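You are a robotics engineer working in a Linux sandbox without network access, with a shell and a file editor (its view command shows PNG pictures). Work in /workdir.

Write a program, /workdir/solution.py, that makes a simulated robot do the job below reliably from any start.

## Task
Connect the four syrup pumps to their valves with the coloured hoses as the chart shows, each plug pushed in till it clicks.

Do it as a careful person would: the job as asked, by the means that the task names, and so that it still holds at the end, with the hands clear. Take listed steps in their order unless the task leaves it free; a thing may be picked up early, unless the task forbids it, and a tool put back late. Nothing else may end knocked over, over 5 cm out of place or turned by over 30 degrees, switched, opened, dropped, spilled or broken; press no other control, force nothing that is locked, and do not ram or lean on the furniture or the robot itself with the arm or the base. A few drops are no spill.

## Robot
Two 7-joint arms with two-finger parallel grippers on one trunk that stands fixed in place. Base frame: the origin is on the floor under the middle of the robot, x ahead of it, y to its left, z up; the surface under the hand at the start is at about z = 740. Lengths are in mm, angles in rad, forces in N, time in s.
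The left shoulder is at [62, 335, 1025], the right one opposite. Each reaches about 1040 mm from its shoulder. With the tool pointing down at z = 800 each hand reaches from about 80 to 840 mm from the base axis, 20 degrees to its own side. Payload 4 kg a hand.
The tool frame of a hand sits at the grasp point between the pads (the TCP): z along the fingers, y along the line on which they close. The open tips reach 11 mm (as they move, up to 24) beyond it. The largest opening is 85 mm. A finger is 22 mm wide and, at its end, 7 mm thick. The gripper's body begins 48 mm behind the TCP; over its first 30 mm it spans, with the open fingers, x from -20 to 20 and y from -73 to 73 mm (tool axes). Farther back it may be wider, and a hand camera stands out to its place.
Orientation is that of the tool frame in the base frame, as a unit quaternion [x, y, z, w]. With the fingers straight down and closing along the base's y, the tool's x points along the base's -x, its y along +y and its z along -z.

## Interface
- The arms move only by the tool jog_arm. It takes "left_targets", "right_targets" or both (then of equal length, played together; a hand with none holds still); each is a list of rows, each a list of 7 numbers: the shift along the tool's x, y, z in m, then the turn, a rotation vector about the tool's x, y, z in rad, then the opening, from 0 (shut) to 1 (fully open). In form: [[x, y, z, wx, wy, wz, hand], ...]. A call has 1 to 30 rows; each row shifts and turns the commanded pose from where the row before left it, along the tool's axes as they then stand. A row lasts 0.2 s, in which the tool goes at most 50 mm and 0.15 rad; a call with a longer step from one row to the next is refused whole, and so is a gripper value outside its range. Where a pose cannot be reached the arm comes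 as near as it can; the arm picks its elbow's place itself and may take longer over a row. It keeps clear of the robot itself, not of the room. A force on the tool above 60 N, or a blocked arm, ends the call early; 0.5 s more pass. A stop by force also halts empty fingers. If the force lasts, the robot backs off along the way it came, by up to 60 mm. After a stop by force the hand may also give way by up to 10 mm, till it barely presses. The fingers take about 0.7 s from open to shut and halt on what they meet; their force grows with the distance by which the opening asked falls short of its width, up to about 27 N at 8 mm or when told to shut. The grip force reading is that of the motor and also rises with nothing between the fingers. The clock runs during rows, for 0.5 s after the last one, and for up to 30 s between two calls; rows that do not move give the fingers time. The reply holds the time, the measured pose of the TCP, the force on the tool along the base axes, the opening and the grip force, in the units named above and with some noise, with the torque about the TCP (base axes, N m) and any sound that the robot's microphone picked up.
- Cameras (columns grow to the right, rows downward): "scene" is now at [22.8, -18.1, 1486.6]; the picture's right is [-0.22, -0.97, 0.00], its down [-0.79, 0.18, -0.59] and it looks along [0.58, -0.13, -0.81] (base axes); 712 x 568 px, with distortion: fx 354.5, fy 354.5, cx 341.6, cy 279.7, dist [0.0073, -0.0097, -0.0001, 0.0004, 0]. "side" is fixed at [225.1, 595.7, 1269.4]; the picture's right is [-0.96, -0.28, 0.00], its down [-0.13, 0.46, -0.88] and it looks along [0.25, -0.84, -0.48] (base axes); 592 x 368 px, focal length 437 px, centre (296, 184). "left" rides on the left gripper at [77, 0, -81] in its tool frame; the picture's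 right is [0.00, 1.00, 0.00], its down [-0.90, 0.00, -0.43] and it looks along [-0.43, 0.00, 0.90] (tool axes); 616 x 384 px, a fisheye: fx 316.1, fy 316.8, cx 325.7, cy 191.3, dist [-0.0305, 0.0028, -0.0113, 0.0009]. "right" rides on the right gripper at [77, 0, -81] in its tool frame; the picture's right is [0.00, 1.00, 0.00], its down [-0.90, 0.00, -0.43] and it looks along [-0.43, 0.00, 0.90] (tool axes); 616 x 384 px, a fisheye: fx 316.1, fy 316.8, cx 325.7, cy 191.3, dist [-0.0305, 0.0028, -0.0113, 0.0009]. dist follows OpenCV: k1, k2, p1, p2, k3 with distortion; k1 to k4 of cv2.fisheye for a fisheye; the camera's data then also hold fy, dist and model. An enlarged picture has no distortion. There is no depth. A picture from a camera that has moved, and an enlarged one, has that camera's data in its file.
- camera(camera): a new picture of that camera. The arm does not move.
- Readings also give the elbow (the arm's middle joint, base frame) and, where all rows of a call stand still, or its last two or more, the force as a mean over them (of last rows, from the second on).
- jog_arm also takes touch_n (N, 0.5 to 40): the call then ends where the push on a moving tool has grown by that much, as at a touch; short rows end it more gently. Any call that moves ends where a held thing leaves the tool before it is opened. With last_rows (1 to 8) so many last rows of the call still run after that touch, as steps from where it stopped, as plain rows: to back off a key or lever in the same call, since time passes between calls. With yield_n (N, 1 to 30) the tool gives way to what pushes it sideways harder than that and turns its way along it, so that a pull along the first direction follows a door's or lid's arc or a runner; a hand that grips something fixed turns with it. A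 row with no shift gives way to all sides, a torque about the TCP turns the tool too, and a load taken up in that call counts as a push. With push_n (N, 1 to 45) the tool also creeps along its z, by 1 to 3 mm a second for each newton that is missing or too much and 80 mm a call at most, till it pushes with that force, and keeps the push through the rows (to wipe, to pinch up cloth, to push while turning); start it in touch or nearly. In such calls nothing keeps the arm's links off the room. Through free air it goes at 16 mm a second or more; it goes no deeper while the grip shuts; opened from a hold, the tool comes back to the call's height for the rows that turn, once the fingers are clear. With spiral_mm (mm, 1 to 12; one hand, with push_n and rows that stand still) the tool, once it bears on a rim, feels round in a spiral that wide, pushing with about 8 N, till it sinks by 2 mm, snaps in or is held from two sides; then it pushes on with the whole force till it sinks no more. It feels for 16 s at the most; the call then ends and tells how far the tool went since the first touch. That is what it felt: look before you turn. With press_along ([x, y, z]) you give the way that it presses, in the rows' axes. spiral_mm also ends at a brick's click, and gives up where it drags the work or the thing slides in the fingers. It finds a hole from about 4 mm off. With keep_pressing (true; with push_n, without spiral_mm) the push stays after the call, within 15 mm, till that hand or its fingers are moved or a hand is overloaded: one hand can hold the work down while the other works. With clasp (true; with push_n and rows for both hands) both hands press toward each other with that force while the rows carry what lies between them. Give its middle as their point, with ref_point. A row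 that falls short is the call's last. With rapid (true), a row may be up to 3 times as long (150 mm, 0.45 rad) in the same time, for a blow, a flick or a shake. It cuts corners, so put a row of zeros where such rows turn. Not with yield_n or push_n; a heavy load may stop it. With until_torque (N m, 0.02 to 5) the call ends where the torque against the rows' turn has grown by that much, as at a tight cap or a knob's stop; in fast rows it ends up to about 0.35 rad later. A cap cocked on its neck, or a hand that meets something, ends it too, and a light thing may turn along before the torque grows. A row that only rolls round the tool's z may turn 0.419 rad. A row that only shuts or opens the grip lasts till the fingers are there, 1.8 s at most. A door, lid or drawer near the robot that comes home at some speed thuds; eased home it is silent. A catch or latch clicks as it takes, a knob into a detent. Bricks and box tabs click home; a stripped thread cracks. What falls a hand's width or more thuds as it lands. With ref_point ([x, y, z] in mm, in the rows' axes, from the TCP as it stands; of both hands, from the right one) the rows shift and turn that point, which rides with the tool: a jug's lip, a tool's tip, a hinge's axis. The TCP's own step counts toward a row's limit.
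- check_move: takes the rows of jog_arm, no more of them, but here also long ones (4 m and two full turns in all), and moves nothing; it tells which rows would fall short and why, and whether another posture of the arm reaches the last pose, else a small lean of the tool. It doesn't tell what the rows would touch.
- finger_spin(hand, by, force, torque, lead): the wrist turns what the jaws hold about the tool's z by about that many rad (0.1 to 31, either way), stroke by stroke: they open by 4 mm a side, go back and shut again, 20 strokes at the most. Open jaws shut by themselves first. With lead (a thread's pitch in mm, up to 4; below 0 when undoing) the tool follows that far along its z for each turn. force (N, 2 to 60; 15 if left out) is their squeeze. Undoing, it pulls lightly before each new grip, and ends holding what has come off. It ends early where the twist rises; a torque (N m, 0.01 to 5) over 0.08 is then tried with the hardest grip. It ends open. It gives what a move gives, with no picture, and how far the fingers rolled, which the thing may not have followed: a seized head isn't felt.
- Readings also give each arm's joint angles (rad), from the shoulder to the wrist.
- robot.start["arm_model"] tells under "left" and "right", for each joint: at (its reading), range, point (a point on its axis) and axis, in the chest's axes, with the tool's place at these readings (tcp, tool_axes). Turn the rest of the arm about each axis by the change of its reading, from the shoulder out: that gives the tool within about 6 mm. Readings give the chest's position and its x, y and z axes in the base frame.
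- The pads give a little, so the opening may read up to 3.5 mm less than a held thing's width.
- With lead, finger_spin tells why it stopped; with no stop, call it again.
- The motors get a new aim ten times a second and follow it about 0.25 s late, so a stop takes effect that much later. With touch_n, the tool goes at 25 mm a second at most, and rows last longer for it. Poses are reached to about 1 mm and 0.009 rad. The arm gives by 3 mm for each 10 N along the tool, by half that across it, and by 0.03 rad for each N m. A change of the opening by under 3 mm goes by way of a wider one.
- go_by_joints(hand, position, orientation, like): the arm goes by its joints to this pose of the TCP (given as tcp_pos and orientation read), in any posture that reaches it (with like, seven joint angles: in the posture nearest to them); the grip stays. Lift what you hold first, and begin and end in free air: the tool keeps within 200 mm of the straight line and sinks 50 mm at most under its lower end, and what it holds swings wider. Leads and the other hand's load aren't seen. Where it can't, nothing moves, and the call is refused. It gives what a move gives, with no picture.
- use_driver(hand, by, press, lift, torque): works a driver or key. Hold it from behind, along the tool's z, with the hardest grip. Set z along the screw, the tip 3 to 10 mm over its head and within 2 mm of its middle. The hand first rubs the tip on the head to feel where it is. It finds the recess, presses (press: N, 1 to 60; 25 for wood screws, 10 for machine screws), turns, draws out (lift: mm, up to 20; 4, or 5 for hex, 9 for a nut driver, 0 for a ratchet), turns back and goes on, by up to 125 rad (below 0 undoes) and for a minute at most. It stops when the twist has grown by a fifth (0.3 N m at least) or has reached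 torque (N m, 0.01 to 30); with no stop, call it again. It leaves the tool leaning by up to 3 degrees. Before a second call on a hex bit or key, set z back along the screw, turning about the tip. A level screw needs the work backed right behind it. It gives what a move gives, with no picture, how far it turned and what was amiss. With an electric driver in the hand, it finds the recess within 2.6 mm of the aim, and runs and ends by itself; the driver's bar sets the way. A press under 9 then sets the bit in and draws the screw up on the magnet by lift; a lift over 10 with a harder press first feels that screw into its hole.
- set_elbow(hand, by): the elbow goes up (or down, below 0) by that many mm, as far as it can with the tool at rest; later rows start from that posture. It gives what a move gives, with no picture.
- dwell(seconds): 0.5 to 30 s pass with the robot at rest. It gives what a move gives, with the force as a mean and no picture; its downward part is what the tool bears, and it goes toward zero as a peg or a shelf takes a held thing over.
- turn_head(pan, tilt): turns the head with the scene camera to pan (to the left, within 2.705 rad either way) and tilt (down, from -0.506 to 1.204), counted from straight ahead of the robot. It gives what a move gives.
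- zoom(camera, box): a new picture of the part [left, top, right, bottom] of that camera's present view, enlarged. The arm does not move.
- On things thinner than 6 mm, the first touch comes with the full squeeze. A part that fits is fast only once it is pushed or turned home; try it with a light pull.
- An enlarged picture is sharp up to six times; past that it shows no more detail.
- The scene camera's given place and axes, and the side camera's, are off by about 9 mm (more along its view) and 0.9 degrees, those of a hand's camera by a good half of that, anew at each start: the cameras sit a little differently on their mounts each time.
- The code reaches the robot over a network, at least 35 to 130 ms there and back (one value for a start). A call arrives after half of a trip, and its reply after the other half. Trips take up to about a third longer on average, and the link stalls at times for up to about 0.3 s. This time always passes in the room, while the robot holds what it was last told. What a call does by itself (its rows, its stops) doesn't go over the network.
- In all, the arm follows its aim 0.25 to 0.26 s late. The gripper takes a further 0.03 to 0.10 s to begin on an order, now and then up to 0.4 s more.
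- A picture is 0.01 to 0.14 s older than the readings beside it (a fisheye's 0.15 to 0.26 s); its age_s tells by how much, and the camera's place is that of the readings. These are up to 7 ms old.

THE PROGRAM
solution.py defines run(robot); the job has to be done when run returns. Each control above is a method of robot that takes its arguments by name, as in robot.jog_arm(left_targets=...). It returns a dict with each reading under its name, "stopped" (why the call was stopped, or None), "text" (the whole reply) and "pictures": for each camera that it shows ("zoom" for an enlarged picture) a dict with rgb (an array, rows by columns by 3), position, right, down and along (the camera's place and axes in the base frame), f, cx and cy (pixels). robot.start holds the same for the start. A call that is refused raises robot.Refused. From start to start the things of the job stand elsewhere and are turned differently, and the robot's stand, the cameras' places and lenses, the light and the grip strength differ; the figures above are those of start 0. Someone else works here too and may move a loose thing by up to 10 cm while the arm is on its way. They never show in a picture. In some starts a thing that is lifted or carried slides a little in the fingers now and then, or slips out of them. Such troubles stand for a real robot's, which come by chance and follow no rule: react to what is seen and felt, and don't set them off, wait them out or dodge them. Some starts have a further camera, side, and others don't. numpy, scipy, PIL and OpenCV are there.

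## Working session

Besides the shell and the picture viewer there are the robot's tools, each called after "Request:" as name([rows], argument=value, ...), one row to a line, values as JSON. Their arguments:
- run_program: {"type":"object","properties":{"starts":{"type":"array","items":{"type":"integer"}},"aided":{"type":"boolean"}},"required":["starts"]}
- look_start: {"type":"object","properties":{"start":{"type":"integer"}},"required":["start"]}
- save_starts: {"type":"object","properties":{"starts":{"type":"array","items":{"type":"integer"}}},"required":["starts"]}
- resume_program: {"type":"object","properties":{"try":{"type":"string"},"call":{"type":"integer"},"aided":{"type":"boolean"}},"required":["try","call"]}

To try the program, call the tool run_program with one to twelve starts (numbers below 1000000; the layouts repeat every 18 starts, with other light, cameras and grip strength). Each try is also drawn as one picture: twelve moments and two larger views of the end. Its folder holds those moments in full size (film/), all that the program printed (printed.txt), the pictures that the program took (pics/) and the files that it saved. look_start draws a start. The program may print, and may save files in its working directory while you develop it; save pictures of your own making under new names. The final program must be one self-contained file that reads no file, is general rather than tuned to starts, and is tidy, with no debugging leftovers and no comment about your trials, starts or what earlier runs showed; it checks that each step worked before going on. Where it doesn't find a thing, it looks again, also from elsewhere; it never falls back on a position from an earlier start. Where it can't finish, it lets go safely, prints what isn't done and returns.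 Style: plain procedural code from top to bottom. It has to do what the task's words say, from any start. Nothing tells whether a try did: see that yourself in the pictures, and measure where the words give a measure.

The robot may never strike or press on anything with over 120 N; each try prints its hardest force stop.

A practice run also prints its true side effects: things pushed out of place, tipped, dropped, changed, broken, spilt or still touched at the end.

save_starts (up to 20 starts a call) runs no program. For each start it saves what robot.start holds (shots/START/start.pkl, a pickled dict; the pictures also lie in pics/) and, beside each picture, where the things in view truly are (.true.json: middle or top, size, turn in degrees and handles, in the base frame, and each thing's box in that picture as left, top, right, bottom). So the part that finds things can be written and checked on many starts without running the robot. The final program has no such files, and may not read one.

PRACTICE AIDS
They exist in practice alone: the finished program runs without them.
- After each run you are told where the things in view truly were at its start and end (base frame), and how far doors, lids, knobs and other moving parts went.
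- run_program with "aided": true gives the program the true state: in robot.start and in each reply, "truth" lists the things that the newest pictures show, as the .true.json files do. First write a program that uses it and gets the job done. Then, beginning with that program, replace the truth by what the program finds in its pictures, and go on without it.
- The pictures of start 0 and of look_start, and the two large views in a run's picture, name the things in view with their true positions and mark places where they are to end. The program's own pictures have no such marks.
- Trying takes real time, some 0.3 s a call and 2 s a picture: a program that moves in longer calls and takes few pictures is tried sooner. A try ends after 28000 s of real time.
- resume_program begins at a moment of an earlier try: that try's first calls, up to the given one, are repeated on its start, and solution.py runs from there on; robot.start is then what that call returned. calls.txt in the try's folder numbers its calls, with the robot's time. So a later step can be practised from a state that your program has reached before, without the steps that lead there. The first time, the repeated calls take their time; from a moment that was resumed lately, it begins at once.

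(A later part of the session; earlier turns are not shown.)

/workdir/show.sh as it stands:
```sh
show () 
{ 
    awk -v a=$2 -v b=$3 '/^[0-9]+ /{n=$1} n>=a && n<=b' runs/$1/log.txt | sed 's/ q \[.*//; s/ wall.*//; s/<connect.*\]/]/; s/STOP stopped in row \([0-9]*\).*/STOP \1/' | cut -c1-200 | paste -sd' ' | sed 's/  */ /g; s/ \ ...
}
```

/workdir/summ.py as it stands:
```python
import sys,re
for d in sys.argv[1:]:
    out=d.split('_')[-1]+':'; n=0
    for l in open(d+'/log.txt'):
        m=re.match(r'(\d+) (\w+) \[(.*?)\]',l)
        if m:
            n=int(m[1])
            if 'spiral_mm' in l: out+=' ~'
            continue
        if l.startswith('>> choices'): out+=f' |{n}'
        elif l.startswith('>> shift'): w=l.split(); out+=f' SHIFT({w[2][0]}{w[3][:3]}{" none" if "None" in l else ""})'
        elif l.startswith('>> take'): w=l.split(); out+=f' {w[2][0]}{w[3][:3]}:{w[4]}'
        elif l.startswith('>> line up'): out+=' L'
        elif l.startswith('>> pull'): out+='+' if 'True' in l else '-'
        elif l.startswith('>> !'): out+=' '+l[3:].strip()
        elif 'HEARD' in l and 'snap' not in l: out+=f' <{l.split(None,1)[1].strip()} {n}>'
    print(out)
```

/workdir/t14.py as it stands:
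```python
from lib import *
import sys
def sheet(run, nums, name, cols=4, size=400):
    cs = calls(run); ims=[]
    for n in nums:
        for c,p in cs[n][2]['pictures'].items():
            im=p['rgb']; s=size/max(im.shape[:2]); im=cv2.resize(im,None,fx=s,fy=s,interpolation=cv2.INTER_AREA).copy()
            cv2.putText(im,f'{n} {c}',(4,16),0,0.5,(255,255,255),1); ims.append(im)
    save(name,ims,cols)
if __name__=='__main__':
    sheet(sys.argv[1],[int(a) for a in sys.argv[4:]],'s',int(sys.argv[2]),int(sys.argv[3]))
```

Request:
run_program(starts=[12,13,14,15,16,17,22,23,24,25,26,27])

```text
start 12: the program ran to its end; ended at 308 s after 198 calls; force stops 0; side effects: none; picture: runs/014_start12/film.png
truly, at the start (base frame, mm): brown hose middle [332.0, -79.0, 745.0]; brown plug middle [384.0, 175.0, 749.0], turned -12.0 degrees; brown plug middle [280.0, -332.0, 749.0], turned 168.0 degrees; yellow hose middle [467.0, -77.0, 753.0]; yellow plug middle [455.0, 183.0, 750.0], turned -87.0 degrees; yellow plug middle [454.0, -338.0, 750.0], turned 85.0 degrees; green hose middle [329.0, -20.0, 747.0]; green plug middle [380.0, 237.0, 749.0], turned -6.0 degrees; green plug middle [331.0, -279.0, 749.0], turned 174.0 degrees; red hose middle [478.0, 4.0, 745.0]; red plug middle [567.0, 247.0, 749.0], turned -21.0 degrees; red plug middle [398.0, -241.0, 749.0], turned 164.0 degrees; scrap tray middle [550.0, 350.0, 754.0], turned -90.0 degrees
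truly, at the end (base frame, mm): brown hose middle [466.0, -68.0, 773.0]; brown plug middle [584.0, 95.0, 785.0], turned -89.0 degrees; brown plug middle [584.0, -210.0, 785.0], turned -91.0 degrees; yellow hose middle [480.0, -140.0, 768.0]; yellow plug middle [584.0, 40.0, 785.0], turned -173.0 degrees; yellow plug middle [584.0, -319.0, 785.0], turned -18.0 degrees; green hose middle [476.0, -196.0, 774.0]; green plug middle [584.0, -16.0, 785.0], turned -87.0 degrees; green plug middle [584.0, -374.0, 785.0], turned -92.0 degrees; red hose middle [454.0, -185.0, 763.0]; red plug middle [584.0, -70.0, 785.0], turned -90.0 degrees; red plug middle [584.0, -265.0, 785.0], turned -90.0 degrees; thumb nut middle [480.0, 486.0, 832.0], turned -90.0 degrees; scrap tray middle [550.0, 350.0, 754.0], turned -90.0 degrees; clamp plate middle [480.0, 550.0, 820.0], turned -90.0 degrees
{'left': array([589.2,  12.8, 739.3,  -0. ]), 'right': array([ 590.7, -291.4,  740.5,   -0. ])} {'brown': {'left': 0, 'right': 0}, 'yellow': {'left': 1, 'right': 2}, 'green': {'left': 2, 'right': 3}, 'red': {'left': 3, 'right': 1}}
All four hoses are connected.

start 13: the program ran to its end; ended at 580 s after 349 calls; force stops 0; side effects: none; picture: runs/014_start13/film.png
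truly, at the start (base frame, mm): brown hose middle [527.0, 27.0, 745.0]; brown plug middle [541.0, 286.0, 749.0], turned -3.0 degrees; brown plug middle [513.0, -232.0, 749.0], turned 177.0 degrees; yellow hose middle [629.0, 55.0, 745.0]; yellow plug middle [602.0, 313.0, 749.0], turned 6.0 degrees; yellow plug middle [655.0, -202.0, 749.0], turned -174.0 degrees; green hose middle [403.0, 80.0, 745.0]; green plug middle [417.0, 339.0, 749.0], turned -3.0 degrees; green plug middle [389.0, -179.0, 749.0], turned 177.0 degrees; red hose middle [466.0, 5.0, 745.0]; red plug middle [484.0, 263.0, 749.0], turned -4.0 degrees; red plug middle [447.0, -253.0, 749.0], turned 176.0 degrees
truly, at the end (base frame, mm): brown hose middle [568.0, 31.0, 762.0]; brown plug middle [684.0, 195.0, 785.0], turned -89.0 degrees; brown plug middle [684.0, -110.0, 785.0], turned -91.0 degrees; yellow hose middle [580.0, -36.0, 779.0]; yellow plug middle [684.0, 139.0, 785.0], turned 92.0 degrees; yellow plug middle [684.0, -220.0, 785.0], turned 89.0 degrees; green hose middle [580.0, -102.0, 771.0]; green plug middle [684.0, 84.0, 785.0], turned -88.0 degrees; green plug middle [684.0, -274.0, 785.0], turned -92.0 degrees; red hose middle [551.0, -83.0, 774.0]; red plug middle [683.0, 30.0, 785.0], turned -90.0 degrees; red plug middle [684.0, -165.0, 785.0], turned -90.0 degrees; thumb nut middle [580.0, 586.0, 832.0], turned -90.0 degrees; scrap tray middle [650.0, 450.0, 754.0], turned -90.0 degrees; clamp plate middle [580.0, 650.0, 820.0], turned -90.0 degrees
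{'left': array([689.2, 113. , 741.9,   0. ]), 'right': array([ 689.9, -191.9,  739.6,    0. ])} {'brown': {'left': 0, 'right': 0}, 'yellow': {'left': 1, 'right': 2}, 'green': {'left': 2, 'right': 3}, 'red': {'left': 3, 'right': 1}}
All four hoses are connected.

start 14: the program ran to its end; ended at 633 s after 361 calls; force stops 0; side effects: none; picture: runs/014_start14/film.png
truly, at the start (base frame, mm): brown hose middle [353.0, -75.0, 745.0]; brown plug middle [343.0, 184.0, 749.0], turned 2.0 degrees; brown plug middle [363.0, -333.0, 749.0], turned -178.0 degrees; yellow hose middle [534.0, -234.0, 745.0]; yellow plug middle [542.0, 25.0, 749.0], turned -2.0 degrees; yellow plug middle [527.0, -493.0, 749.0], turned 178.0 degrees; green hose middle [432.0, -82.0, 745.0]; green plug middle [464.0, 175.0, 749.0], turned -7.0 degrees; green plug middle [400.0, -339.0, 749.0], turned 173.0 degrees; red hose middle [433.0, -150.0, 747.0]; red plug middle [429.0, 108.0, 749.0], turned -1.0 degrees; red plug middle [416.0, -410.0, 749.0], turned 178.0 degrees; scrap tray middle [550.0, 300.0, 754.0], turned -90.0 degrees; hose chart middle [823.0, -170.0, 873.0], turned -87.0 degrees
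truly, at the end (base frame, mm): brown hose middle [466.0, -118.0, 773.0]; brown plug middle [584.0, 45.0, 785.0], turned -89.0 degrees; brown plug middle [584.0, -260.0, 785.0], turned -91.0 degrees; yellow hose middle [481.0, -196.0, 775.0]; yellow plug middle [584.0, -10.0, 785.0], turned -88.0 degrees; yellow plug middle [584.0, -369.0, 785.0], turned -93.0 degrees; green hose middle [480.0, -251.0, 781.0]; green plug middle [584.0, -65.0, 785.0], turned -88.0 degrees; green plug middle [584.0, -424.0, 785.0], turned -92.0 degrees; red hose middle [453.0, -232.0, 762.0]; red plug middle [584.0, -120.0, 785.0], turned -91.0 degrees; red plug middle [584.0, -315.0, 785.0], turned -90.0 degrees; thumb nut middle [480.0, 436.0, 832.0], turned -90.0 degrees; clamp plate middle [480.0, 500.0, 820.0], turned -90.0 degrees; scrap tray middle [550.0, 300.0, 754.0], turned -90.0 degrees; leaflet middle [764.0, 500.0, 873.0], turned -90.0 degrees
{'left': array([589.7, -40.3, 741.2,  -0. ]), 'right': array([ 589.8, -341.5,  741. ,   -0. ])} {'brown': {'left': 0, 'right': 0}, 'yellow': {'left': 1, 'right': 2}, 'green': {'left': 2, 'right': 3}, 'red': {'left': 3, 'right': 1}}
All four hoses are connected.

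start 15: the program ran to its end; ended at 406 s after 249 calls; force stops 0; side effects: none; picture: runs/014_start15/film.png
truly, at the start (base frame, mm): brown hose middle [405.0, 46.0, 745.0]; brown plug middle [438.0, 303.0, 749.0], turned -7.0 degrees; brown plug middle [372.0, -211.0, 749.0], turned 173.0 degrees; yellow hose middle [515.0, 46.0, 745.0]; yellow plug middle [555.0, 303.0, 749.0], turned -10.0 degrees; yellow plug middle [476.0, -210.0, 749.0], turned 171.0 degrees; green hose middle [326.0, -37.0, 745.0]; green plug middle [366.0, 219.0, 749.0], turned -9.0 degrees; green plug middle [286.0, -293.0, 749.0], turned 171.0 degrees; red hose middle [548.0, -44.0, 745.0]; red plug middle [576.0, 213.0, 749.0], turned -5.0 degrees; red plug middle [518.0, -301.0, 749.0], turned 174.0 degrees; hose chart middle [824.0, -47.0, 873.0], turned -91.0 degrees
truly, at the end (base frame, mm): brown hose middle [466.0, 32.0, 773.0]; brown plug middle [584.0, 195.0, 785.0], turned -89.0 degrees; brown plug middle [584.0, -110.0, 785.0], turned -91.0 degrees; yellow hose middle [482.0, -46.0, 765.0]; yellow plug middle [584.0, 140.0, 785.0], turned -88.0 degrees; yellow plug middle [583.0, -219.0, 785.0], turned -92.0 degrees; green hose middle [480.0, -102.0, 769.0]; green plug middle [583.0, 85.0, 785.0], turned -87.0 degrees; green plug middle [584.0, -274.0, 785.0], turned -92.0 degrees; red hose middle [453.0, -83.0, 768.0]; red plug middle [584.0, 30.0, 785.0], turned -90.0 degrees; red plug middle [584.0, -165.0, 785.0], turned -90.0 degrees; thumb nut middle [480.0, 586.0, 832.0], turned -90.0 degrees; scrap tray middle [550.0, 450.0, 754.0], turned -90.0 degrees; clamp plate middle [480.0, 650.0, 820.0], turned -90.0 degrees
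{'left': array([590. , 113.3, 739.9,  -0. ]), 'right': array([ 589.9, -190.3,  740. ,   -0. ])} {'brown': {'left': 0, 'right': 0}, 'yellow': {'left': 1, 'right': 2}, 'green': {'left': 2, 'right': 3}, 'red': {'left': 3, 'right': 1}}
All four hoses are connected.

start 16: the program ran to its end; ended at 407 s after 249 calls; force stops 0; side effects: none; picture: runs/014_start16/film.png
truly, at the start (base frame, mm): brown hose middle [439.0, -163.0, 745.0]; brown plug middle [448.0, 96.0, 749.0], turned -2.0 degrees; brown plug middle [429.0, -422.0, 749.0], turned 178.0 degrees; yellow hose middle [604.0, -22.0, 745.0]; yellow plug middle [651.0, 234.0, 749.0], turned -8.0 degrees; yellow plug middle [582.0, -279.0, 749.0], turned 172.0 degrees; green hose middle [361.0, -139.0, 745.0]; green plug middle [377.0, 119.0, 749.0], turned -4.0 degrees; green plug middle [344.0, -398.0, 749.0], turned 176.0 degrees; red hose middle [407.0, -5.0, 747.0]; red plug middle [346.0, 245.0, 751.0], turned 12.0 degrees; red plug middle [443.0, -263.0, 749.0], turned -170.0 degrees
truly, at the end (base frame, mm): brown hose middle [517.0, -68.0, 772.0]; brown plug middle [634.0, 95.0, 785.0], turned -89.0 degrees; brown plug middle [634.0, -210.0, 785.0], turned -91.0 degrees; yellow hose middle [531.0, -145.0, 769.0]; yellow plug middle [634.0, 40.0, 785.0], turned -88.0 degrees; yellow plug middle [634.0, -319.0, 785.0], turned -92.0 degrees; green hose middle [529.0, -200.0, 780.0]; green plug middle [633.0, -15.0, 785.0], turned -88.0 degrees; green plug middle [634.0, -374.0, 785.0], turned -92.0 degrees; red hose middle [502.0, -182.0, 766.0]; red plug middle [634.0, -70.0, 785.0], turned -91.0 degrees; red plug middle [634.0, -265.0, 785.0], turned -89.0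 degrees; thumb nut middle [530.0, 486.0, 832.0], turned -90.0 degrees; clamp plate middle [530.0, 550.0, 820.0], turned -90.0 degrees; water valve middle [530.0, 518.0, 795.0], turned -90.0 degrees; scrap tray middle [600.0, 350.0, 754.0], turned -90.0 degrees
{'left': array([639.6,  12.4, 739.6,   0. ]), 'right': array([ 640.1, -292. ,  739.6,    0. ])} {'brown': {'left': 0, 'right': 0}, 'yellow': {'left': 1, 'right': 2}, 'green': {'left': 2, 'right': 3}, 'red': {'left': 3, 'right': 1}}
All four hoses are connected.

start 17: the program ran to its end; ended at 490 s after 288 calls; force stops 0; side effects: none; picture: runs/014_start17/film.png
truly, at the start (base frame, mm): brown hose middle [414.0, -22.0, 745.0]; brown plug middle [402.0, 237.0, 749.0], turned 3.0 degrees; brown plug middle [425.0, -281.0, 749.0], turned -177.0 degrees; yellow hose middle [601.0, 19.0, 745.0]; yellow plug middle [626.0, 278.0, 749.0], turned -6.0 degrees; yellow plug middle [577.0, -239.0, 749.0], turned 175.0 degrees; green hose middle [337.0, 71.0, 745.0]; green plug middle [332.0, 330.0, 749.0], turned 1.0 degrees; green plug middle [342.0, -188.0, 749.0], turned -179.0 degrees; red hose middle [487.0, 15.0, 745.0]; red plug middle [492.0, 274.0, 749.0], turned -1.0 degrees; red plug middle [481.0, -244.0, 749.0], turned 179.0 degrees; scrap tray middle [600.0, 450.0, 754.0], turned -90.0 degrees; thumb nut middle [530.0, 586.0, 832.0], turned -90.0 degrees
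truly, at the end (base frame, mm): brown hose middle [519.0, 31.0, 762.0]; brown plug middle [634.0, 195.0, 785.0], turned -89.0 degrees; brown plug middle [634.0, -110.0, 785.0], turned -91.0 degrees; yellow hose middle [532.0, -47.0, 769.0]; yellow plug middle [634.0, 140.0, 785.0], turned -88.0 degrees; yellow plug middle [633.0, -219.0, 785.0], turned -93.0 degrees; green hose middle [530.0, -100.0, 780.0]; green plug middle [634.0, 85.0, 785.0], turned -89.0 degrees; green plug middle [634.0, -275.0, 785.0], turned -92.0 degrees; red hose middle [502.0, -84.0, 769.0]; red plug middle [634.0, 30.0, 785.0], turned -90.0 degrees; red plug middle [634.0, -165.0, 785.0], turned -90.0 degrees; thumb nut middle [530.0, 586.0, 832.0], turned -90.0 degrees; scrap tray middle [600.0, 450.0, 754.0], turned -90.0 degrees; clamp plate middle [530.0, 650.0, 820.0], turned -90.0 degrees
{'left': array([640.2, 112.2, 739.5,  -0. ]), 'right': array([ 641.5, -190.7,  741.9,    0. ])} {'brown': {'left': 0, 'right': 0}, 'yellow': {'left': 1, 'right': 2}, 'green': {'left': 2, 'right': 3}, 'red': {'left': 3, 'right': 1}}
All four hoses are connected.

start 22: the program ran to its end; ended at 339 s after 213 calls; force stops 0; side effects: none; picture: runs/014_start22/film.png
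truly, at the start (base frame, mm): brown hose middle [487.0, 88.0, 745.0]; brown plug middle [498.0, 347.0, 749.0], turned -2.0 degrees; brown plug middle [476.0, -171.0, 749.0], turned 178.0 degrees; yellow hose middle [640.0, 48.0, 745.0]; yellow plug middle [653.0, 307.0, 749.0], turned -3.0 degrees; yellow plug middle [626.0, -210.0, 749.0], turned 177.0 degrees; green hose middle [424.0, 76.0, 745.0]; green plug middle [437.0, 334.0, 749.0], turned -3.0 degrees; green plug middle [411.0, -183.0, 749.0], turned 177.0 degrees; red hose middle [560.0, 47.0, 745.0]; red plug middle [587.0, 305.0, 749.0], turned -6.0 degrees; red plug middle [532.0, -210.0, 749.0], turned 174.0 degrees
truly, at the end (base frame, mm): brown hose middle [567.0, 82.0, 769.0]; brown plug middle [683.0, 245.0, 785.0], turned -89.0 degrees; brown plug middle [684.0, -59.0, 785.0], turned -91.0 degrees; yellow hose middle [582.0, 3.0, 766.0]; yellow plug middle [683.0, 190.0, 785.0], turned -88.0 degrees; yellow plug middle [684.0, -169.0, 785.0], turned -92.0 degrees; green hose middle [580.0, -51.0, 777.0]; green plug middle [684.0, 135.0, 785.0], turned -88.0 degrees; green plug middle [684.0, -224.0, 785.0], turned -91.0 degrees; red hose middle [553.0, -34.0, 764.0]; red plug middle [684.0, 80.0, 785.0], turned -90.0 degrees; red plug middle [684.0, -115.0, 785.0], turned -89.0 degrees; thumb nut middle [580.0, 636.0, 832.0], turned -90.0 degrees; scrap tray middle [650.0, 500.0, 754.0], turned -90.0 degrees
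{'left': array([689.4, 161.7, 740.4,  -0. ]), 'right': array([ 689.5, -141.1,  740.8,    0. ])} {'brown': {'left': 0, 'right': 0}, 'yellow': {'left': 1, 'right': 2}, 'green': {'left': 2, 'right': 3}, 'red': {'left': 3, 'right': 1}}
All four hoses are connected.

start 23: the program ran to its end; ended at 1059 s after 628 calls; force stops 0; side effects: none; picture: runs/014_start23/film.png
truly, at the start (base frame, mm): brown hose middle [442.0, -17.0, 745.0]; brown plug middle [410.0, 238.0, 749.0], turned 4.0 degrees; brown plug middle [447.0, -279.0, 749.0], turned -176.0 degrees; yellow hose middle [584.0, 8.0, 748.0]; yellow plug middle [522.0, 261.0, 749.0], turned 10.0 degrees; yellow plug middle [660.0, -240.0, 750.0], turned -163.0 degrees; green hose middle [430.0, -140.0, 745.0]; green plug middle [428.0, 122.0, 749.0], turned 4.0 degrees; green plug middle [466.0, -395.0, 749.0], turned -175.0 degrees; red hose middle [596.0, -123.0, 745.0]; red plug middle [679.0, 123.0, 749.0], turned -19.0 degrees; red plug middle [517.0, -369.0, 749.0], turned 164.0 degrees
truly, at the end (base frame, mm): brown hose middle [567.0, -19.0, 764.0]; brown plug middle [684.0, 145.0, 785.0], turned -89.0 degrees; brown plug middle [684.0, -160.0, 785.0], turned -90.0 degrees; yellow hose middle [581.0, -96.0, 778.0]; yellow plug middle [684.0, 90.0, 785.0], turned -88.0 degrees; yellow plug middle [684.0, -269.0, 785.0], turned -92.0 degrees; green hose middle [581.0, -152.0, 766.0]; green plug middle [684.0, 34.0, 785.0], turned -87.0 degrees; green plug middle [684.0, -324.0, 785.0], turned -92.0 degrees; red hose middle [553.0, -135.0, 765.0]; red plug middle [684.0, -20.0, 785.0], turned -90.0 degrees; red plug middle [684.0, -215.0, 785.0], turned -90.0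 degrees; thumb nut middle [580.0, 536.0, 832.0], turned -90.0 degrees; clamp plate middle [580.0, 600.0, 820.0], turned -90.0 degrees; scrap tray middle [650.0, 400.0, 754.0], turned -90.0 degrees
{'left': array([690.2,  63.1, 739.6,   0. ]), 'right': array([ 690.8, -240.9,  740.9,    0. ])} {'brown': {'left': 0, 'right': 0}, 'yellow': {'left': 1, 'right': 2}, 'green': {'left': 2, 'right': 3}, 'red': {'left': 3, 'right': 1}}
All four hoses are connected.

start 24: the program ran to its end; ended at 336 s after 214 calls; force stops 0; side effects: none; picture: runs/014_start24/film.png
truly, at the start (base frame, mm): brown hose middle [534.0, -29.0, 745.0]; brown plug middle [502.0, 228.0, 749.0], turned 7.0 degrees; brown plug middle [566.0, -286.0, 749.0], turned -173.0 degrees; yellow hose middle [590.0, -52.0, 745.0]; yellow plug middle [545.0, 204.0, 749.0], turned 10.0 degrees; yellow plug middle [638.0, -306.0, 749.0], turned -168.0 degrees; green hose middle [431.0, -118.0, 745.0]; green plug middle [446.0, 141.0, 749.0], turned -3.0 degrees; green plug middle [417.0, -377.0, 749.0], turned 177.0 degrees; red hose middle [612.0, -117.0, 750.0]; red plug middle [623.0, 145.0, 749.0], turned 1.0 degrees; red plug middle [600.0, -375.0, 749.0], turned 180.0 degrees; scrap tray middle [650.0, 350.0, 754.0], turned -90.0 degrees
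truly, at the end (base frame, mm): brown hose middle [568.0, -69.0, 763.0]; brown plug middle [683.0, 95.0, 785.0], turned -88.0 degrees; brown plug middle [684.0, -209.0, 785.0], turned -91.0 degrees; yellow hose middle [581.0, -147.0, 780.0]; yellow plug middle [684.0, 40.0, 785.0], turned -88.0 degrees; yellow plug middle [684.0, -319.0, 785.0], turned -92.0 degrees; green hose middle [580.0, -201.0, 777.0]; green plug middle [684.0, -15.0, 785.0], turned -88.0 degrees; green plug middle [684.0, -374.0, 785.0], turned -92.0 degrees; red hose middle [553.0, -178.0, 765.0]; red plug middle [684.0, -70.0, 785.0], turned -90.0 degrees; red plug middle [684.0, -265.0, 785.0], turned -90.0 degrees; thumb nut middle [580.0, 486.0, 832.0], turned -90.0 degrees; clamp plate middle [580.0, 550.0, 820.0], turned -90.0 degrees; scrap tray middle [650.0, 350.0, 754.0], turned -90.0 degrees
{'left': array([690. ,  13.1, 740.3,  -0. ]), 'right': array([ 690.2, -291.1,  739.6,   -0. ])} {'brown': {'left': 0, 'right': 0}, 'yellow': {'left': 1, 'right': 2}, 'green': {'left': 2, 'right': 3}, 'red': {'left': 3, 'right': 1}}
All four hoses are connected.

start 25: the program ran to its end; ended at 838 s after 492 calls; force stops 0; side effects: none; picture: runs/014_start25/film.png
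truly, at the start (base frame, mm): brown hose middle [367.0, -141.0, 745.0]; brown plug middle [368.0, 119.0, 749.0], turned 0.0 degrees; brown plug middle [364.0, -399.0, 749.0], turned 180.0 degrees; yellow hose middle [547.0, -209.0, 745.0]; yellow plug middle [556.0, 50.0, 749.0], turned -2.0 degrees; yellow plug middle [537.0, -468.0, 749.0], turned 178.0 degrees; green hose middle [308.0, -131.0, 745.0]; green plug middle [294.0, 128.0, 749.0], turned 3.0 degrees; green plug middle [322.0, -389.0, 749.0], turned -177.0 degrees; red hose middle [428.0, -233.0, 745.0]; red plug middle [481.0, 21.0, 749.0], turned -12.0 degrees; red plug middle [375.0, -486.0, 749.0], turned 168.0 degrees; hose chart middle [818.0, -177.0, 873.0], turned -89.0 degrees
truly, at the end (base frame, mm): brown hose middle [464.0, -117.0, 775.0]; brown plug middle [583.0, 45.0, 785.0], turned -88.0 degrees; brown plug middle [583.0, -259.0, 785.0], turned -92.0 degrees; yellow hose middle [477.0, -189.0, 778.0]; yellow plug middle [584.0, -11.0, 785.0], turned 93.0 degrees; yellow plug middle [583.0, -369.0, 785.0], turned 88.0 degrees; green hose middle [485.0, -253.0, 779.0]; green plug middle [584.0, -65.0, 785.0], turned -88.0 degrees; green plug middle [584.0, -424.0, 785.0], turned -92.0 degrees; red hose middle [454.0, -233.0, 761.0]; red plug middle [584.0, -120.0, 785.0], turned -90.0 degrees; red plug middle [584.0, -315.0, 785.0], turned -90.0 degrees; thumb nut middle [480.0, 436.0, 832.0], turned -90.0 degrees; clamp plate middle [480.0, 500.0, 820.0], turned -90.0 degrees; scrap tray middle [550.0, 300.0, 754.0], turned -90.0 degrees; leaflet middle [764.0, 500.0, 873.0], turned -90.0 degrees
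{'left': array([590.2, -36.6, 739.8,   0. ]), 'right': array([ 590.4, -342. ,  740.7,   -0. ])} {'brown': {'left': 0, 'right': 0}, 'yellow': {'left': 1, 'right': 2}, 'green': {'left': 2, 'right': 3}, 'red': {'left': 3, 'right': 1}}
All four hoses are connected.

start 26: the program ran to its end; ended at 412 s after 255 calls; force stops 0; side effects: none; picture: runs/014_start26/film.png
truly, at the start (base frame, mm): brown hose middle [403.0, -147.0, 745.0]; brown plug middle [408.0, 112.0, 749.0], turned 0.0 degrees; brown plug middle [397.0, -406.0, 749.0], turned 179.0 degrees; yellow hose middle [454.0, -53.0, 748.0]; yellow plug middle [400.0, 201.0, 749.0], turned 12.0 degrees; yellow plug middle [519.0, -302.0, 750.0], turned -163.0 degrees; green hose middle [358.0, -34.0, 745.0]; green plug middle [382.0, 224.0, 749.0], turned -5.0 degrees; green plug middle [334.0, -291.0, 749.0], turned 175.0 degrees; red hose middle [471.0, -85.0, 746.0]; red plug middle [526.0, 168.0, 751.0], turned 166.0 degrees; red plug middle [436.0, -342.0, 751.0], turned -4.0 degrees; scrap tray middle [550.0, 350.0, 754.0], turned -90.0 degrees
truly, at the end (base frame, mm): brown hose middle [466.0, -69.0, 778.0]; brown plug middle [584.0, 95.0, 785.0], turned -89.0 degrees; brown plug middle [584.0, -210.0, 785.0], turned -91.0 degrees; yellow hose middle [482.0, -147.0, 767.0]; yellow plug middle [583.0, 39.0, 785.0], turned -87.0 degrees; yellow plug middle [584.0, -319.0, 785.0], turned -92.0 degrees; green hose middle [480.0, -200.0, 778.0]; green plug middle [584.0, -15.0, 785.0], turned -88.0 degrees; green plug middle [584.0, -374.0, 785.0], turned -92.0 degrees; red hose middle [453.0, -152.0, 765.0]; red plug middle [584.0, -70.0, 784.0], turned 90.0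 degrees; red plug middle [584.0, -265.0, 785.0], turned 90.0 degrees; thumb nut middle [480.0, 486.0, 832.0], turned -90.0 degrees; clamp plate middle [480.0, 550.0, 820.0], turned -90.0 degrees; water valve middle [480.0, 518.0, 795.0], turned -90.0 degrees; scrap tray middle [550.0, 350.0, 754.0], turned -90.0 degrees
{'left': array([589.6,  13.3, 740. ,   0. ]), 'right': array([ 589.7, -292.1,  738.7,   -0. ])} {'brown': {'left': 0, 'right': 0}, 'yellow': {'left': 1, 'right': 2}, 'green': {'left': 2, 'right': 3}, 'red': {'left': 3, 'right': 1}}
All four hoses are connected.

start 27: the program ran to its end; ended at 504 s after 289 calls; force stops 0; side effects: none; picture: runs/014_start27/film.png
truly, at the start (base frame, mm): brown hose middle [563.0, -41.0, 750.0]; brown plug middle [523.0, 215.0, 750.0], turned -171.0 degrees; brown plug middle [608.0, -297.0, 750.0], turned 11.0 degrees; yellow hose middle [457.0, -37.0, 745.0]; yellow plug middle [405.0, 217.0, 749.0], turned 11.0 degrees; yellow plug middle [509.0, -291.0, 749.0], turned -168.0 degrees; green hose middle [345.0, -193.0, 745.0]; green plug middle [346.0, 66.0, 749.0], turned 0.0 degrees; green plug middle [344.0, -452.0, 749.0], turned 180.0 degrees; red hose middle [554.0, -144.0, 745.0]; red plug middle [472.0, 98.0, 749.0], turned 24.0 degrees; red plug middle [594.0, -401.0, 749.0], turned -177.0 degrees
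truly, at the end (base frame, mm): brown hose middle [519.0, -48.0, 766.0]; brown plug middle [634.0, 95.0, 785.0], turned 91.0 degrees; brown plug middle [634.0, -210.0, 785.0], turned 89.0 degrees; yellow hose middle [532.0, -147.0, 770.0]; yellow plug middle [634.0, 40.0, 785.0], turned -88.0 degrees; yellow plug middle [634.0, -319.0, 785.0], turned -92.0 degrees; green hose middle [530.0, -201.0, 773.0]; green plug middle [634.0, -15.0, 785.0], turned -88.0 degrees; green plug middle [634.0, -374.0, 785.0], turned -92.0 degrees; red hose middle [500.0, -181.0, 775.0]; red plug middle [633.0, -70.0, 785.0], turned -91.0 degrees; red plug middle [633.0, -265.0, 785.0], turned -90.0 degrees; thumb nut middle [530.0, 486.0, 832.0], turned -90.0 degrees; clamp plate middle [530.0, 550.0, 820.0], turned -90.0 degrees; scrap tray middle [600.0, 350.0, 754.0], turned -90.0 degrees
{'left': array([640.3,  12.1, 740.8,  -0. ]), 'right': array([ 640.8, -290.5,  740.9,    0. ])} {'brown': {'left': 0, 'right': 0}, 'yellow': {'left': 1, 'right': 2}, 'green': {'left': 2, 'right': 3}, 'red': {'left': 3, 'right': 1}}
All four hoses are connected.
```

```bash
cd /workdir; python3 summ.py runs/014_start* | sed 's/np.float64//g'; grep -h '>> gaps' runs/014_start*/log.txt | tr -d "'{}" | sed 's/brown: //g; s/yellow: //g; s/green: //g; s/red: //g' | paste -sd' '
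```

```text
start12: |30 lyel:-0.9 ryel:0.3 L+ L+ |71 lred:-0.0 rred:0.8 L+ L+ |112 lgre:0.1 rgre:-0.4 L+ L+ |154 lbro:-0.6 rbro:-0.1 L+ L+
start13: |29 SHIFT(ryel) ryel:-0.9 |46 lbro:0.7 rbro:0.2 L+ L+ |88 lred:0.4 rred:-1.5 ! lay down ['right'] |121 lyel:-1.2 ryel:0.6 ! lay down ['right'] |154 SHIFT(ryel) ryel:-0.1 |171 lgre:0.2 rgre:0.8 L+ L+ |213 SHIFT(lyel) lhos:-0.3 |229 SHIFT(lyel) lyel:-0.1 |246 SHIFT(lyel) lyel:1.3 |263 lred:0.4 rred:-0.6 L+ L+ |305 lyel:-0.0 ryel:-1.2 L+ L+
start14: |30 SHIFT(lyel) lyel:-0.6 |47 lred:0.2 rred:0.3 L+ L+ |89 SHIFT(rgre) rhos:0.6 |105 SHIFT(ryel) ryel:-0.8 |122 SHIFT(rgre) rhos:-0.8 |138 lyel:1.2 ryel:0.3 L+ L+ |179 SHIFT(lgre) lgre:-1.0 |196 SHIFT(rgre) rhos:-0.1 |212 SHIFT(rgre) rhos:6.0 |224 SHIFT(lgre) lgre:0.2 |241 SHIFT(rbro) rhos:0.2 |257 lbro:0.3 rbro:0.5 L+ L+ |298 SHIFT(rgre) rgre:-0.6 |315 lgre:-0.5 rgre:-0.4 L+ L ~+
start15: |29 SHIFT(lred) lhos:-0.8 |45 SHIFT(rred) rred:1.3 |62 SHIFT(rred) rred:-1.1 |79 lyel:-0.4 ryel:1.2 <thud 99> L+ L ~+ |122 lgre:0.5 rgre:0.5 L+ L+ |163 lred:-1.1 rred:0.1 L+ L+ |205 lbro:-0.1 rbro:-1.2 L+ L+
start16: |30 SHIFT(ryel) ryel:0.0 |47 lyel:-0.2 ryel:-0.9 ! lay down ['left'] |80 lyel:-0.6 ryel:-0.1 L+ L+ |122 lred:-0.2 rred:-0.3 L+ L+ |164 lbro:-0.4 rbro:-0.8 L+ L+ |206 lgre:-0.4 rgre:-0.6 L+ L+
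start17: |29 SHIFT(lyel) lyel:-0.7 |46 lred:-0.6 rred:0.2 ! lay down ['left'] |79 lbro:0.4 rbro:-0.4 L+ L+ |121 lyel:-0.4 ryel:-0.0 L ~+ L ~+ |166 lgre:-0.1 rgre:-0.0 ! lay down ['left'] |198 lred:0.6 rred:-0.5 L ~+ L+ |242 lgre:-0.3 rgre:0.8 L ~+ L+
start22: |29 SHIFT(lyel) lyel:0.1 |46 lyel:-0.7 ryel:-1.3 L+ L+ |87 lred:-0.8 rred:-0.8 L+ L+ |128 lbro:-0.3 rbro:-0.5 L+ L+ |170 lgre:0.3 rgre:0.9 L+ L+
start23: |29 SHIFT(ryel) ryel:-0.0 |46 SHIFT(lred) lhos:-1.2 |62 SHIFT(lgre) lgre:-0.4 |79 SHIFT(lred) lred:-0.1 |96 SHIFT(ryel) ryel:-0.7 |113 lyel:0.0 ryel:-0.8 <thud 132> ! lay down ['right'] |145 SHIFT(lred) lred:0.3 |162 SHIFT(lyel) lhos:0.2 |178 SHIFT(lyel) lyel:0.2 |195 SHIFT(ryel) ryel:-0.4 |212 lgre:-0.1 rgre:-0.2 L+ L+ |253 SHIFT(lyel) lyel:0.1 |270 SHIFT(lbro) lbro:2.6 |287 lbro:0.0 rbro:0.0 L+ L+ |329 SHIFT(rred) rhos:-0.5 |345 lred:-0.0 rred:-0.4 L+ L+ |386 SHIFT(ryel) rhos:-0.8 |402 SHIFT(ryel) ryel:-0.5 |419 SHIFT(ryel) ryel:0.9 |436 SHIFT(ryel) ryel:-0.4 |453 SHIFT(ryel) rhos:0.6 |469 ! hover lost |474 SHIFT(ryel) ryel:0.4 |491 SHIFT(ryel) ryel:0.1 |508 ! hover lost |513 ! hover lost |518 SHIFT(ryel) ryel:0.0 |535 SHIFT(ryel) ryel:-1.0 |552 SHIFT(lyel) lhos:-0.1 |568 SHIFT(ryel) ryel:-0.2 |585 lyel:-0.5 ryel:0.2 L+ L+
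start24: |29 lbro:-0.7 rbro:0.3 L+ L+ |70 lred:-1.0 rred:-0.5 L+ L+ |112 SHIFT(ryel) ryel:-0.2 |129 lgre:0.0 rgre:0.3 L+ L+ |171 lyel:0.9 ryel:1.2 L+ L+
start25: |30 lred:-0.9 rred:0.7 L+ L+ |73 SHIFT(lyel) lyel:0.5 |90 SHIFT(ryel) ryel:0.0 |107 lgre:-0.6 rgre:-0.7 L+ L ! miss L ! miss L ! miss L ! miss <pop 174> ! lay down ['left', 'right'] |189 lyel:-0.1 ryel:-0.9 L+ L ! miss L ! miss L ~ ! miss L ~ ! miss <pop 256> ! lay down ['left', 'right'] |271 lbro:1.0 rbro:0.4 L+ L+ |314 ! hover lost |320 SHIFT(lyel) lhos:0.1 <thud 334> |336 lyel:0.0 ryel:-1.4 L+ L ! miss L ! miss L ! miss L ! miss <pop 392> ! lay down ['left', 'right'] |407 lgre:0.8 rgre:0.5 L+ L+ |449 lyel:0.4 ryel:-1.4 L+ L+
start26: |30 SHIFT(lyel) lyel:0.0 |47 lyel:-0.3 ryel:-0.3 L+ L+ |88 SHIFT(lred) lred:0.1 |105 ! poor left SHIFT(lbro) lbro:0.3 |125 lred:-0.2 rred:0.8 L+ L ~+ |169 lgre:0.6 rgre:0.5 L+ L+ |211 lbro:-0.1 rbro:-0.5 L+ L+
start27: |30 SHIFT(rbro) rbro:0.9 |47 lbro:-1.2 rbro:0.4 L+ L+ |88 lyel:-0.4 ryel:-0.2 L+ L+ |129 SHIFT(rred) rred:-0.5 |146 lgre:-1.0 rgre:0.0 L ~+ L+ |189 |194 SHIFT(rred) rred:0.4 |211 SHIFT(lred) lhos:0.2 |227 SHIFT(lred) lhos:-0.1 |243 lred:-0.6 rred:0.7 L ~+ L ~+
>> gaps left: 1.2, 1.8, 1.6, 1.4, right: 2.4, 4.2, 3.8, 3.4 >> gaps left: 1.2, 1.8, 1.6, 2.0, right: 2.6, 2.8, 2.6, 2.8 >> gaps left: 2.0, 2.2, 2.0, 2.0, right: 1.0, 2.2, 1.4, 1.4 >> gaps left: 1.4, 1.8, 1.8, 1.6, right: 2.0, 3.8, 2.8, 2.0 >> gaps left: 1.2, 2.2, 3.2, 3.2, right: 1.6, 2.4, 2.6, 1.8 >> gaps left: 1.6, 1.8, 1.4, 1.4, right: 2.0, 2.8, 2.0, 2.0 >> gaps left: 2.0, 3.4, 1.8, 1.6, right: 1.6, 2.8, 2.4, 2.2 >> gaps left: 2.2, 2.8, 2.8, 2.4, right: 0.8, 1.4, 1.2, 1.0 >> gaps left: 3.0, 2.6, 2.6, 2.2, right: 1.4, 2.2, 2.0, 2.0 >> gaps left: 2.4, right: 4.4 >> gaps left: 2.2, right: 4.0 >> gaps left: 2.4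, 2.4, right: 2.0, 2.0 >> gaps left: 2.0, 1.8, 1.8, 2.0, right: 1.8, 2.4, 1.8, 1.6 >> gaps left: 0.8, 2.2, 1.0, 1.6, right: 1.8, 2.4, 2.0, 2.2 >> gaps left: 0.8, 1.2, 0.6, 1.4, right: 1.8, 2.6, 2.4, 3.4
```

```bash
cd /workdir; . ./show.sh; show 014_start25 126 160 | cut -c1-230 | grep -v 'zoom.*inspect_plug'; python3 t14.py 014_start25 4 370 $(grep -E '^[0-9]+ zoom.*inspect_held' runs/014_start25/log.txt | awk '$1>115 && $1<260 {print $1}')
```

```text
126 jog_arm [move<carry<bring_over] 211.6 l [295.1, 106.4, 888.2] ylr 93 9 0 F [0.9, 0.8, 0.7] w 18.1 g 29.8 211.6 r [326.2, -370.8, 890.8] ylr -86 9 -0 F [0.1, -0.1, -0.1] w 17.9 g 29.8
127 jog_arm [move<carry<bring_over] 214.1 l [460.9, -25.2, 881.9] ylr 24 9 0 F [-0.6, -0.9, -0.6] w 18.1 g 30.5 214.1 r [456.0, -405.5, 886.6] ylr -28 9 -0 F [-0.1, 0.2, -0.9] w 17.9 g 29.5 ['right hand out of reach, approached as
128 jog_arm [move<carry<bring_over] 214.9 l [469.4, -29.2, 873.2] ylr 20 9 -0 F [-0.1, -0.6, -0.2] w 18.1 g 29.5 214.9 r [460.8, -404.2, 882.1] ylr -26 9 -1 F [-0.3, -0.2, -0.7] w 17.9 g 29.7 ['right hand out of reach, approached 
129 jog_arm [move<line_up<push_in<plug_in] 219.3 l [538.2, -62.0, 801.3] ylr 0 9 0 F [-0.5, -0.3, -1.1] w 18.1 g 29.8
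130 zoom [look<inspect_held<line_up<push_in] {'camera': 'left', 'box': [277, 285, 374, 345]} >> nose 0.98 >> held left tipped 1.3 slid -0.7 aside 1.2 >> line up left [-0. 0.2 -0.2] -1.0
131 jog_arm [move<line_up<push_in<plug_in] 220.8 l [549.0, -64.4, 802.2] ylr 1 8 -0 F [0.2, 0.9, -0.8] w 18.1 g 30.1
132 jog_arm [move<slide<push_in<plug_in] {'touch_n': 6} 222.9 l [559.7, -65.1, 802.7] ylr 0 8 -0 F [-4.1, -2.6, 0.1] w 18.1 g 29.0
133 jog_arm [move<slide<press_home<push_in] {'touch_n': 24} 225.1 l [567.9, -65.2, 802.4] ylr 0 7 -0 F [-9.9, 0.9, 2.5] w 18.1 g 29.7 HEARD snap >> push left green [14.6 -0.9 0. ] snap [-9.9 0.9 2.5]
134 jog_arm [move<slide<press_home<push_in] 226.7 l [567.8, -65.0, 802.1] ylr 0 8 -0 F [2.3, -3.6, -2.3] w 18.1 g 29.7
135 jog_arm [move<slide<press_home<push_in] {'touch_n': 3} 228.7 l [567.7, -64.9, 802.1] ylr 0 8 -0 F [-0.6, -2.8, 0.7] w 18.1 g 29.6 STOP 7
136 jog_arm [move<slide<press_home<push_in] 229.6 l [567.7, -64.8, 802.1] ylr 0 8 -0 F [1.5, -3.5, -1.6] w 18.1 g 30.1 >> pull True snap
137 jog_arm [move<line_up<push_in<plug_in] 230.6 r [465.2, -402.9, 878.5] ylr -25 9 -1 F [-0.7, 0.0, -0.2] w 17.9 g 29.8 ['right hand out of reach, approached as far as the arm can: row 2 (row 2: joint 1, 7 at its end (1 is at the
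138 zoom [look<inspect_held<line_up<push_in] {'camera': 'right', 'box': [266, 274, 380, 336]} >> nose 1.05 >> held right tipped 1.8 slid -0.9 aside 0.7 >> line up right None 0.0
139 jog_arm [move<line_up<push_in<plug_in] 231.8 r [468.6, -402.9, 877.3] ylr -24 9 -2 F [-0.3, 0.7, -0.4] w 17.9 g 29.6 ['right hand out of reach, approached as far as the arm can: row 2 (row 2: joint 1, 7 at its end (1 is at the
140 jog_arm [move<slide<push_in<plug_in] {'touch_n': 6} 238.4 r [527.6, -404.2, 875.0] ylr -24 9 -2 F [-0.1, -0.3, 0.3] w 17.9 g 29.9
141 jog_arm [move<slide<push_in<plug_in] {'touch_n': 6} 242.8 r [562.8, -404.4, 873.6] ylr -24 9 -2 F [-0.8, 0.0, 0.0] w 17.9 g 29.7
142 jog_arm [move<slide<press_home<push_in] {'touch_n': 24} 244.9 r [575.8, -404.1, 873.1] ylr -24 9 -2 F [-1.2, -0.1, -0.2] w 17.9 g 30.1 >> push right green [21. 4. 69.3] [-1.2 -0.1 -0.2]
143 jog_arm [move<slide<press_home<push_in] {'touch_n': 24} 246.3 r [577.6, -403.8, 873.9] ylr -24 9 -2 F [-5.2, 0.6, 0.0] w 17.9 g 29.9 >> push right green [22.6 4.2 70. ] [-5.2 0.6 0. ]
144 jog_arm [move<slide<press_home<push_in] {'touch_n': 24} 247.7 r [578.0, -404.0, 873.8] ylr -24 8 -2 F [-9.6, 0.5, 0.5] w 17.9 g 29.9 >> push right green [22.8 3.8 69.6] [-9.6 0.5 0.5]
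145 jog_arm [move<slide<press_home<push_in] {'touch_n': 24} 249.1 r [578.2, -404.2, 873.4] ylr -24 8 -2 F [-19.0, 1.5, 3.3] w 17.9 g 29.9 >> push right green [22.8 3.6 68.8] [-19. 1.5 3.3] >> ! miss
146 jog_arm [move<slide<push_in<plug_in] 252.4 r [538.9, -403.7, 875.6] ylr -24 9 -2 F [-0.3, 0.6, 0.3] w 17.9 g 29.9
147 jog_arm [move<line_up<push_in<plug_in] 253.4 r [539.0, -403.1, 870.6] ylr -23 9 -2 F [-0.2, 0.1, -0.9] w 17.9 g 29.4 ['right hand out of reach, approached as far as the arm can: row 2 (row 2: joint 1, 7 at its end (1 is at the
148 zoom [look<inspect_held<line_up<push_in] {'camera': 'right', 'box': [267, 227, 379, 335]} >> nose 0.92 >> held right tipped -0.4 slid 0.1 aside 1.0 >> line up right None 0.0
149 jog_arm [move<line_up<push_in<plug_in] 254.5 r [538.6, -401.4, 865.6] ylr -22 9 -3 F [0.1, 0.4, -0.5] w 17.9 g 29.9 ['right hand out of reach, approached as far as the arm can: row 2 (row 2: joint 1, 7 at its end (1 is at the 
150 jog_arm [move<slide<push_in<plug_in] {'touch_n': 6} 257.9 r [562.7, -401.6, 865.8] ylr -22 9 -3 F [0.5, -1.2, 0.1] w 17.9 g 29.7
151 jog_arm [move<slide<press_home<push_in] {'touch_n': 24} 260.1 r [574.8, -402.1, 866.7] ylr -22 9 -3 F [-0.4, 0.5, -0.7] w 17.9 g 29.8 >> push right green [20.6 7.1 62.9] [-0.4 0.5 -0.7]
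152 jog_arm [move<slide<press_home<push_in] {'touch_n': 24} 261.4 r [577.1, -402.2, 865.9] ylr -22 9 -3 F [-3.3, -0.3, -0.3] w 17.9 g 29.8 >> push right green [22.8 6.9 62. ] [-3.3 -0.3 -0.3]
153 jog_arm [move<slide<press_home<push_in] {'touch_n': 24} 262.8 r [577.4, -402.3, 865.5] ylr -22 8 -3 F [-12.5, 0.5, 2.1] w 17.9 g 29.6 >> push right green [22.8 6.8 61.2] [-12.5 0.5 2.1]
154 jog_arm [move<slide<press_home<push_in] {'touch_n': 24} 264.2 r [577.8, -402.2, 864.8] ylr -22 8 -3 F [-18.6, 1.7, 3.6] w 17.9 g 29.9 >> push right green [23. 6.7 60.2] [-18.6 1.7 3.6] >> ! miss
155 jog_arm [move<slide<push_in<plug_in] 267.5 r [537.7, -401.6, 867.8] ylr -22 9 -3 F [-0.7, -0.4, -0.4] w 17.9 g 29.9
156 jog_arm [move<line_up<push_in<plug_in] 268.3 r [537.4, -401.6, 865.1] ylr -21 9 -3 F [1.0, 1.3, -0.9] w 17.9 g 29.5 ['right hand out of reach, approached as far as the arm can: row 1 (row 1: joint 1, 7 at its end (1 is at the 
157 zoom [look<inspect_held<line_up<push_in] {'camera': 'right', 'box': [267, 234, 378, 334]} >> nose 0.97 >> held right tipped -0.0 slid 0.1 aside 0.3 >> line up right None 0.0
158 jog_arm [move<line_up<push_in<plug_in] 269.4 r [538.3, -400.2, 860.8] ylr -20 9 -4 F [0.0, 0.5, -0.3] w 17.9 g 30.3 ['right hand out of reach, approached as far as the arm can: row 2 (row 2: joint 1, 7 at its end (1 is at the 
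159 jog_arm [move<slide<push_in<plug_in] {'touch_n': 6} 272.8 r [562.9, -401.4, 861.2] ylr -20 9 -4 F [1.0, 0.3, -0.5] w 17.9 g 29.6
160 jog_arm [move<slide<press_home<push_in] {'touch_n': 24} 274.8 r [576.0, -401.0, 861.9] ylr -20 9 -4 F [-0.6, -0.2, 0.0] w 17.9 g 30.2 >> push right green [22.2 9. 58.2] [-0.6 -0.2 0. ]
```

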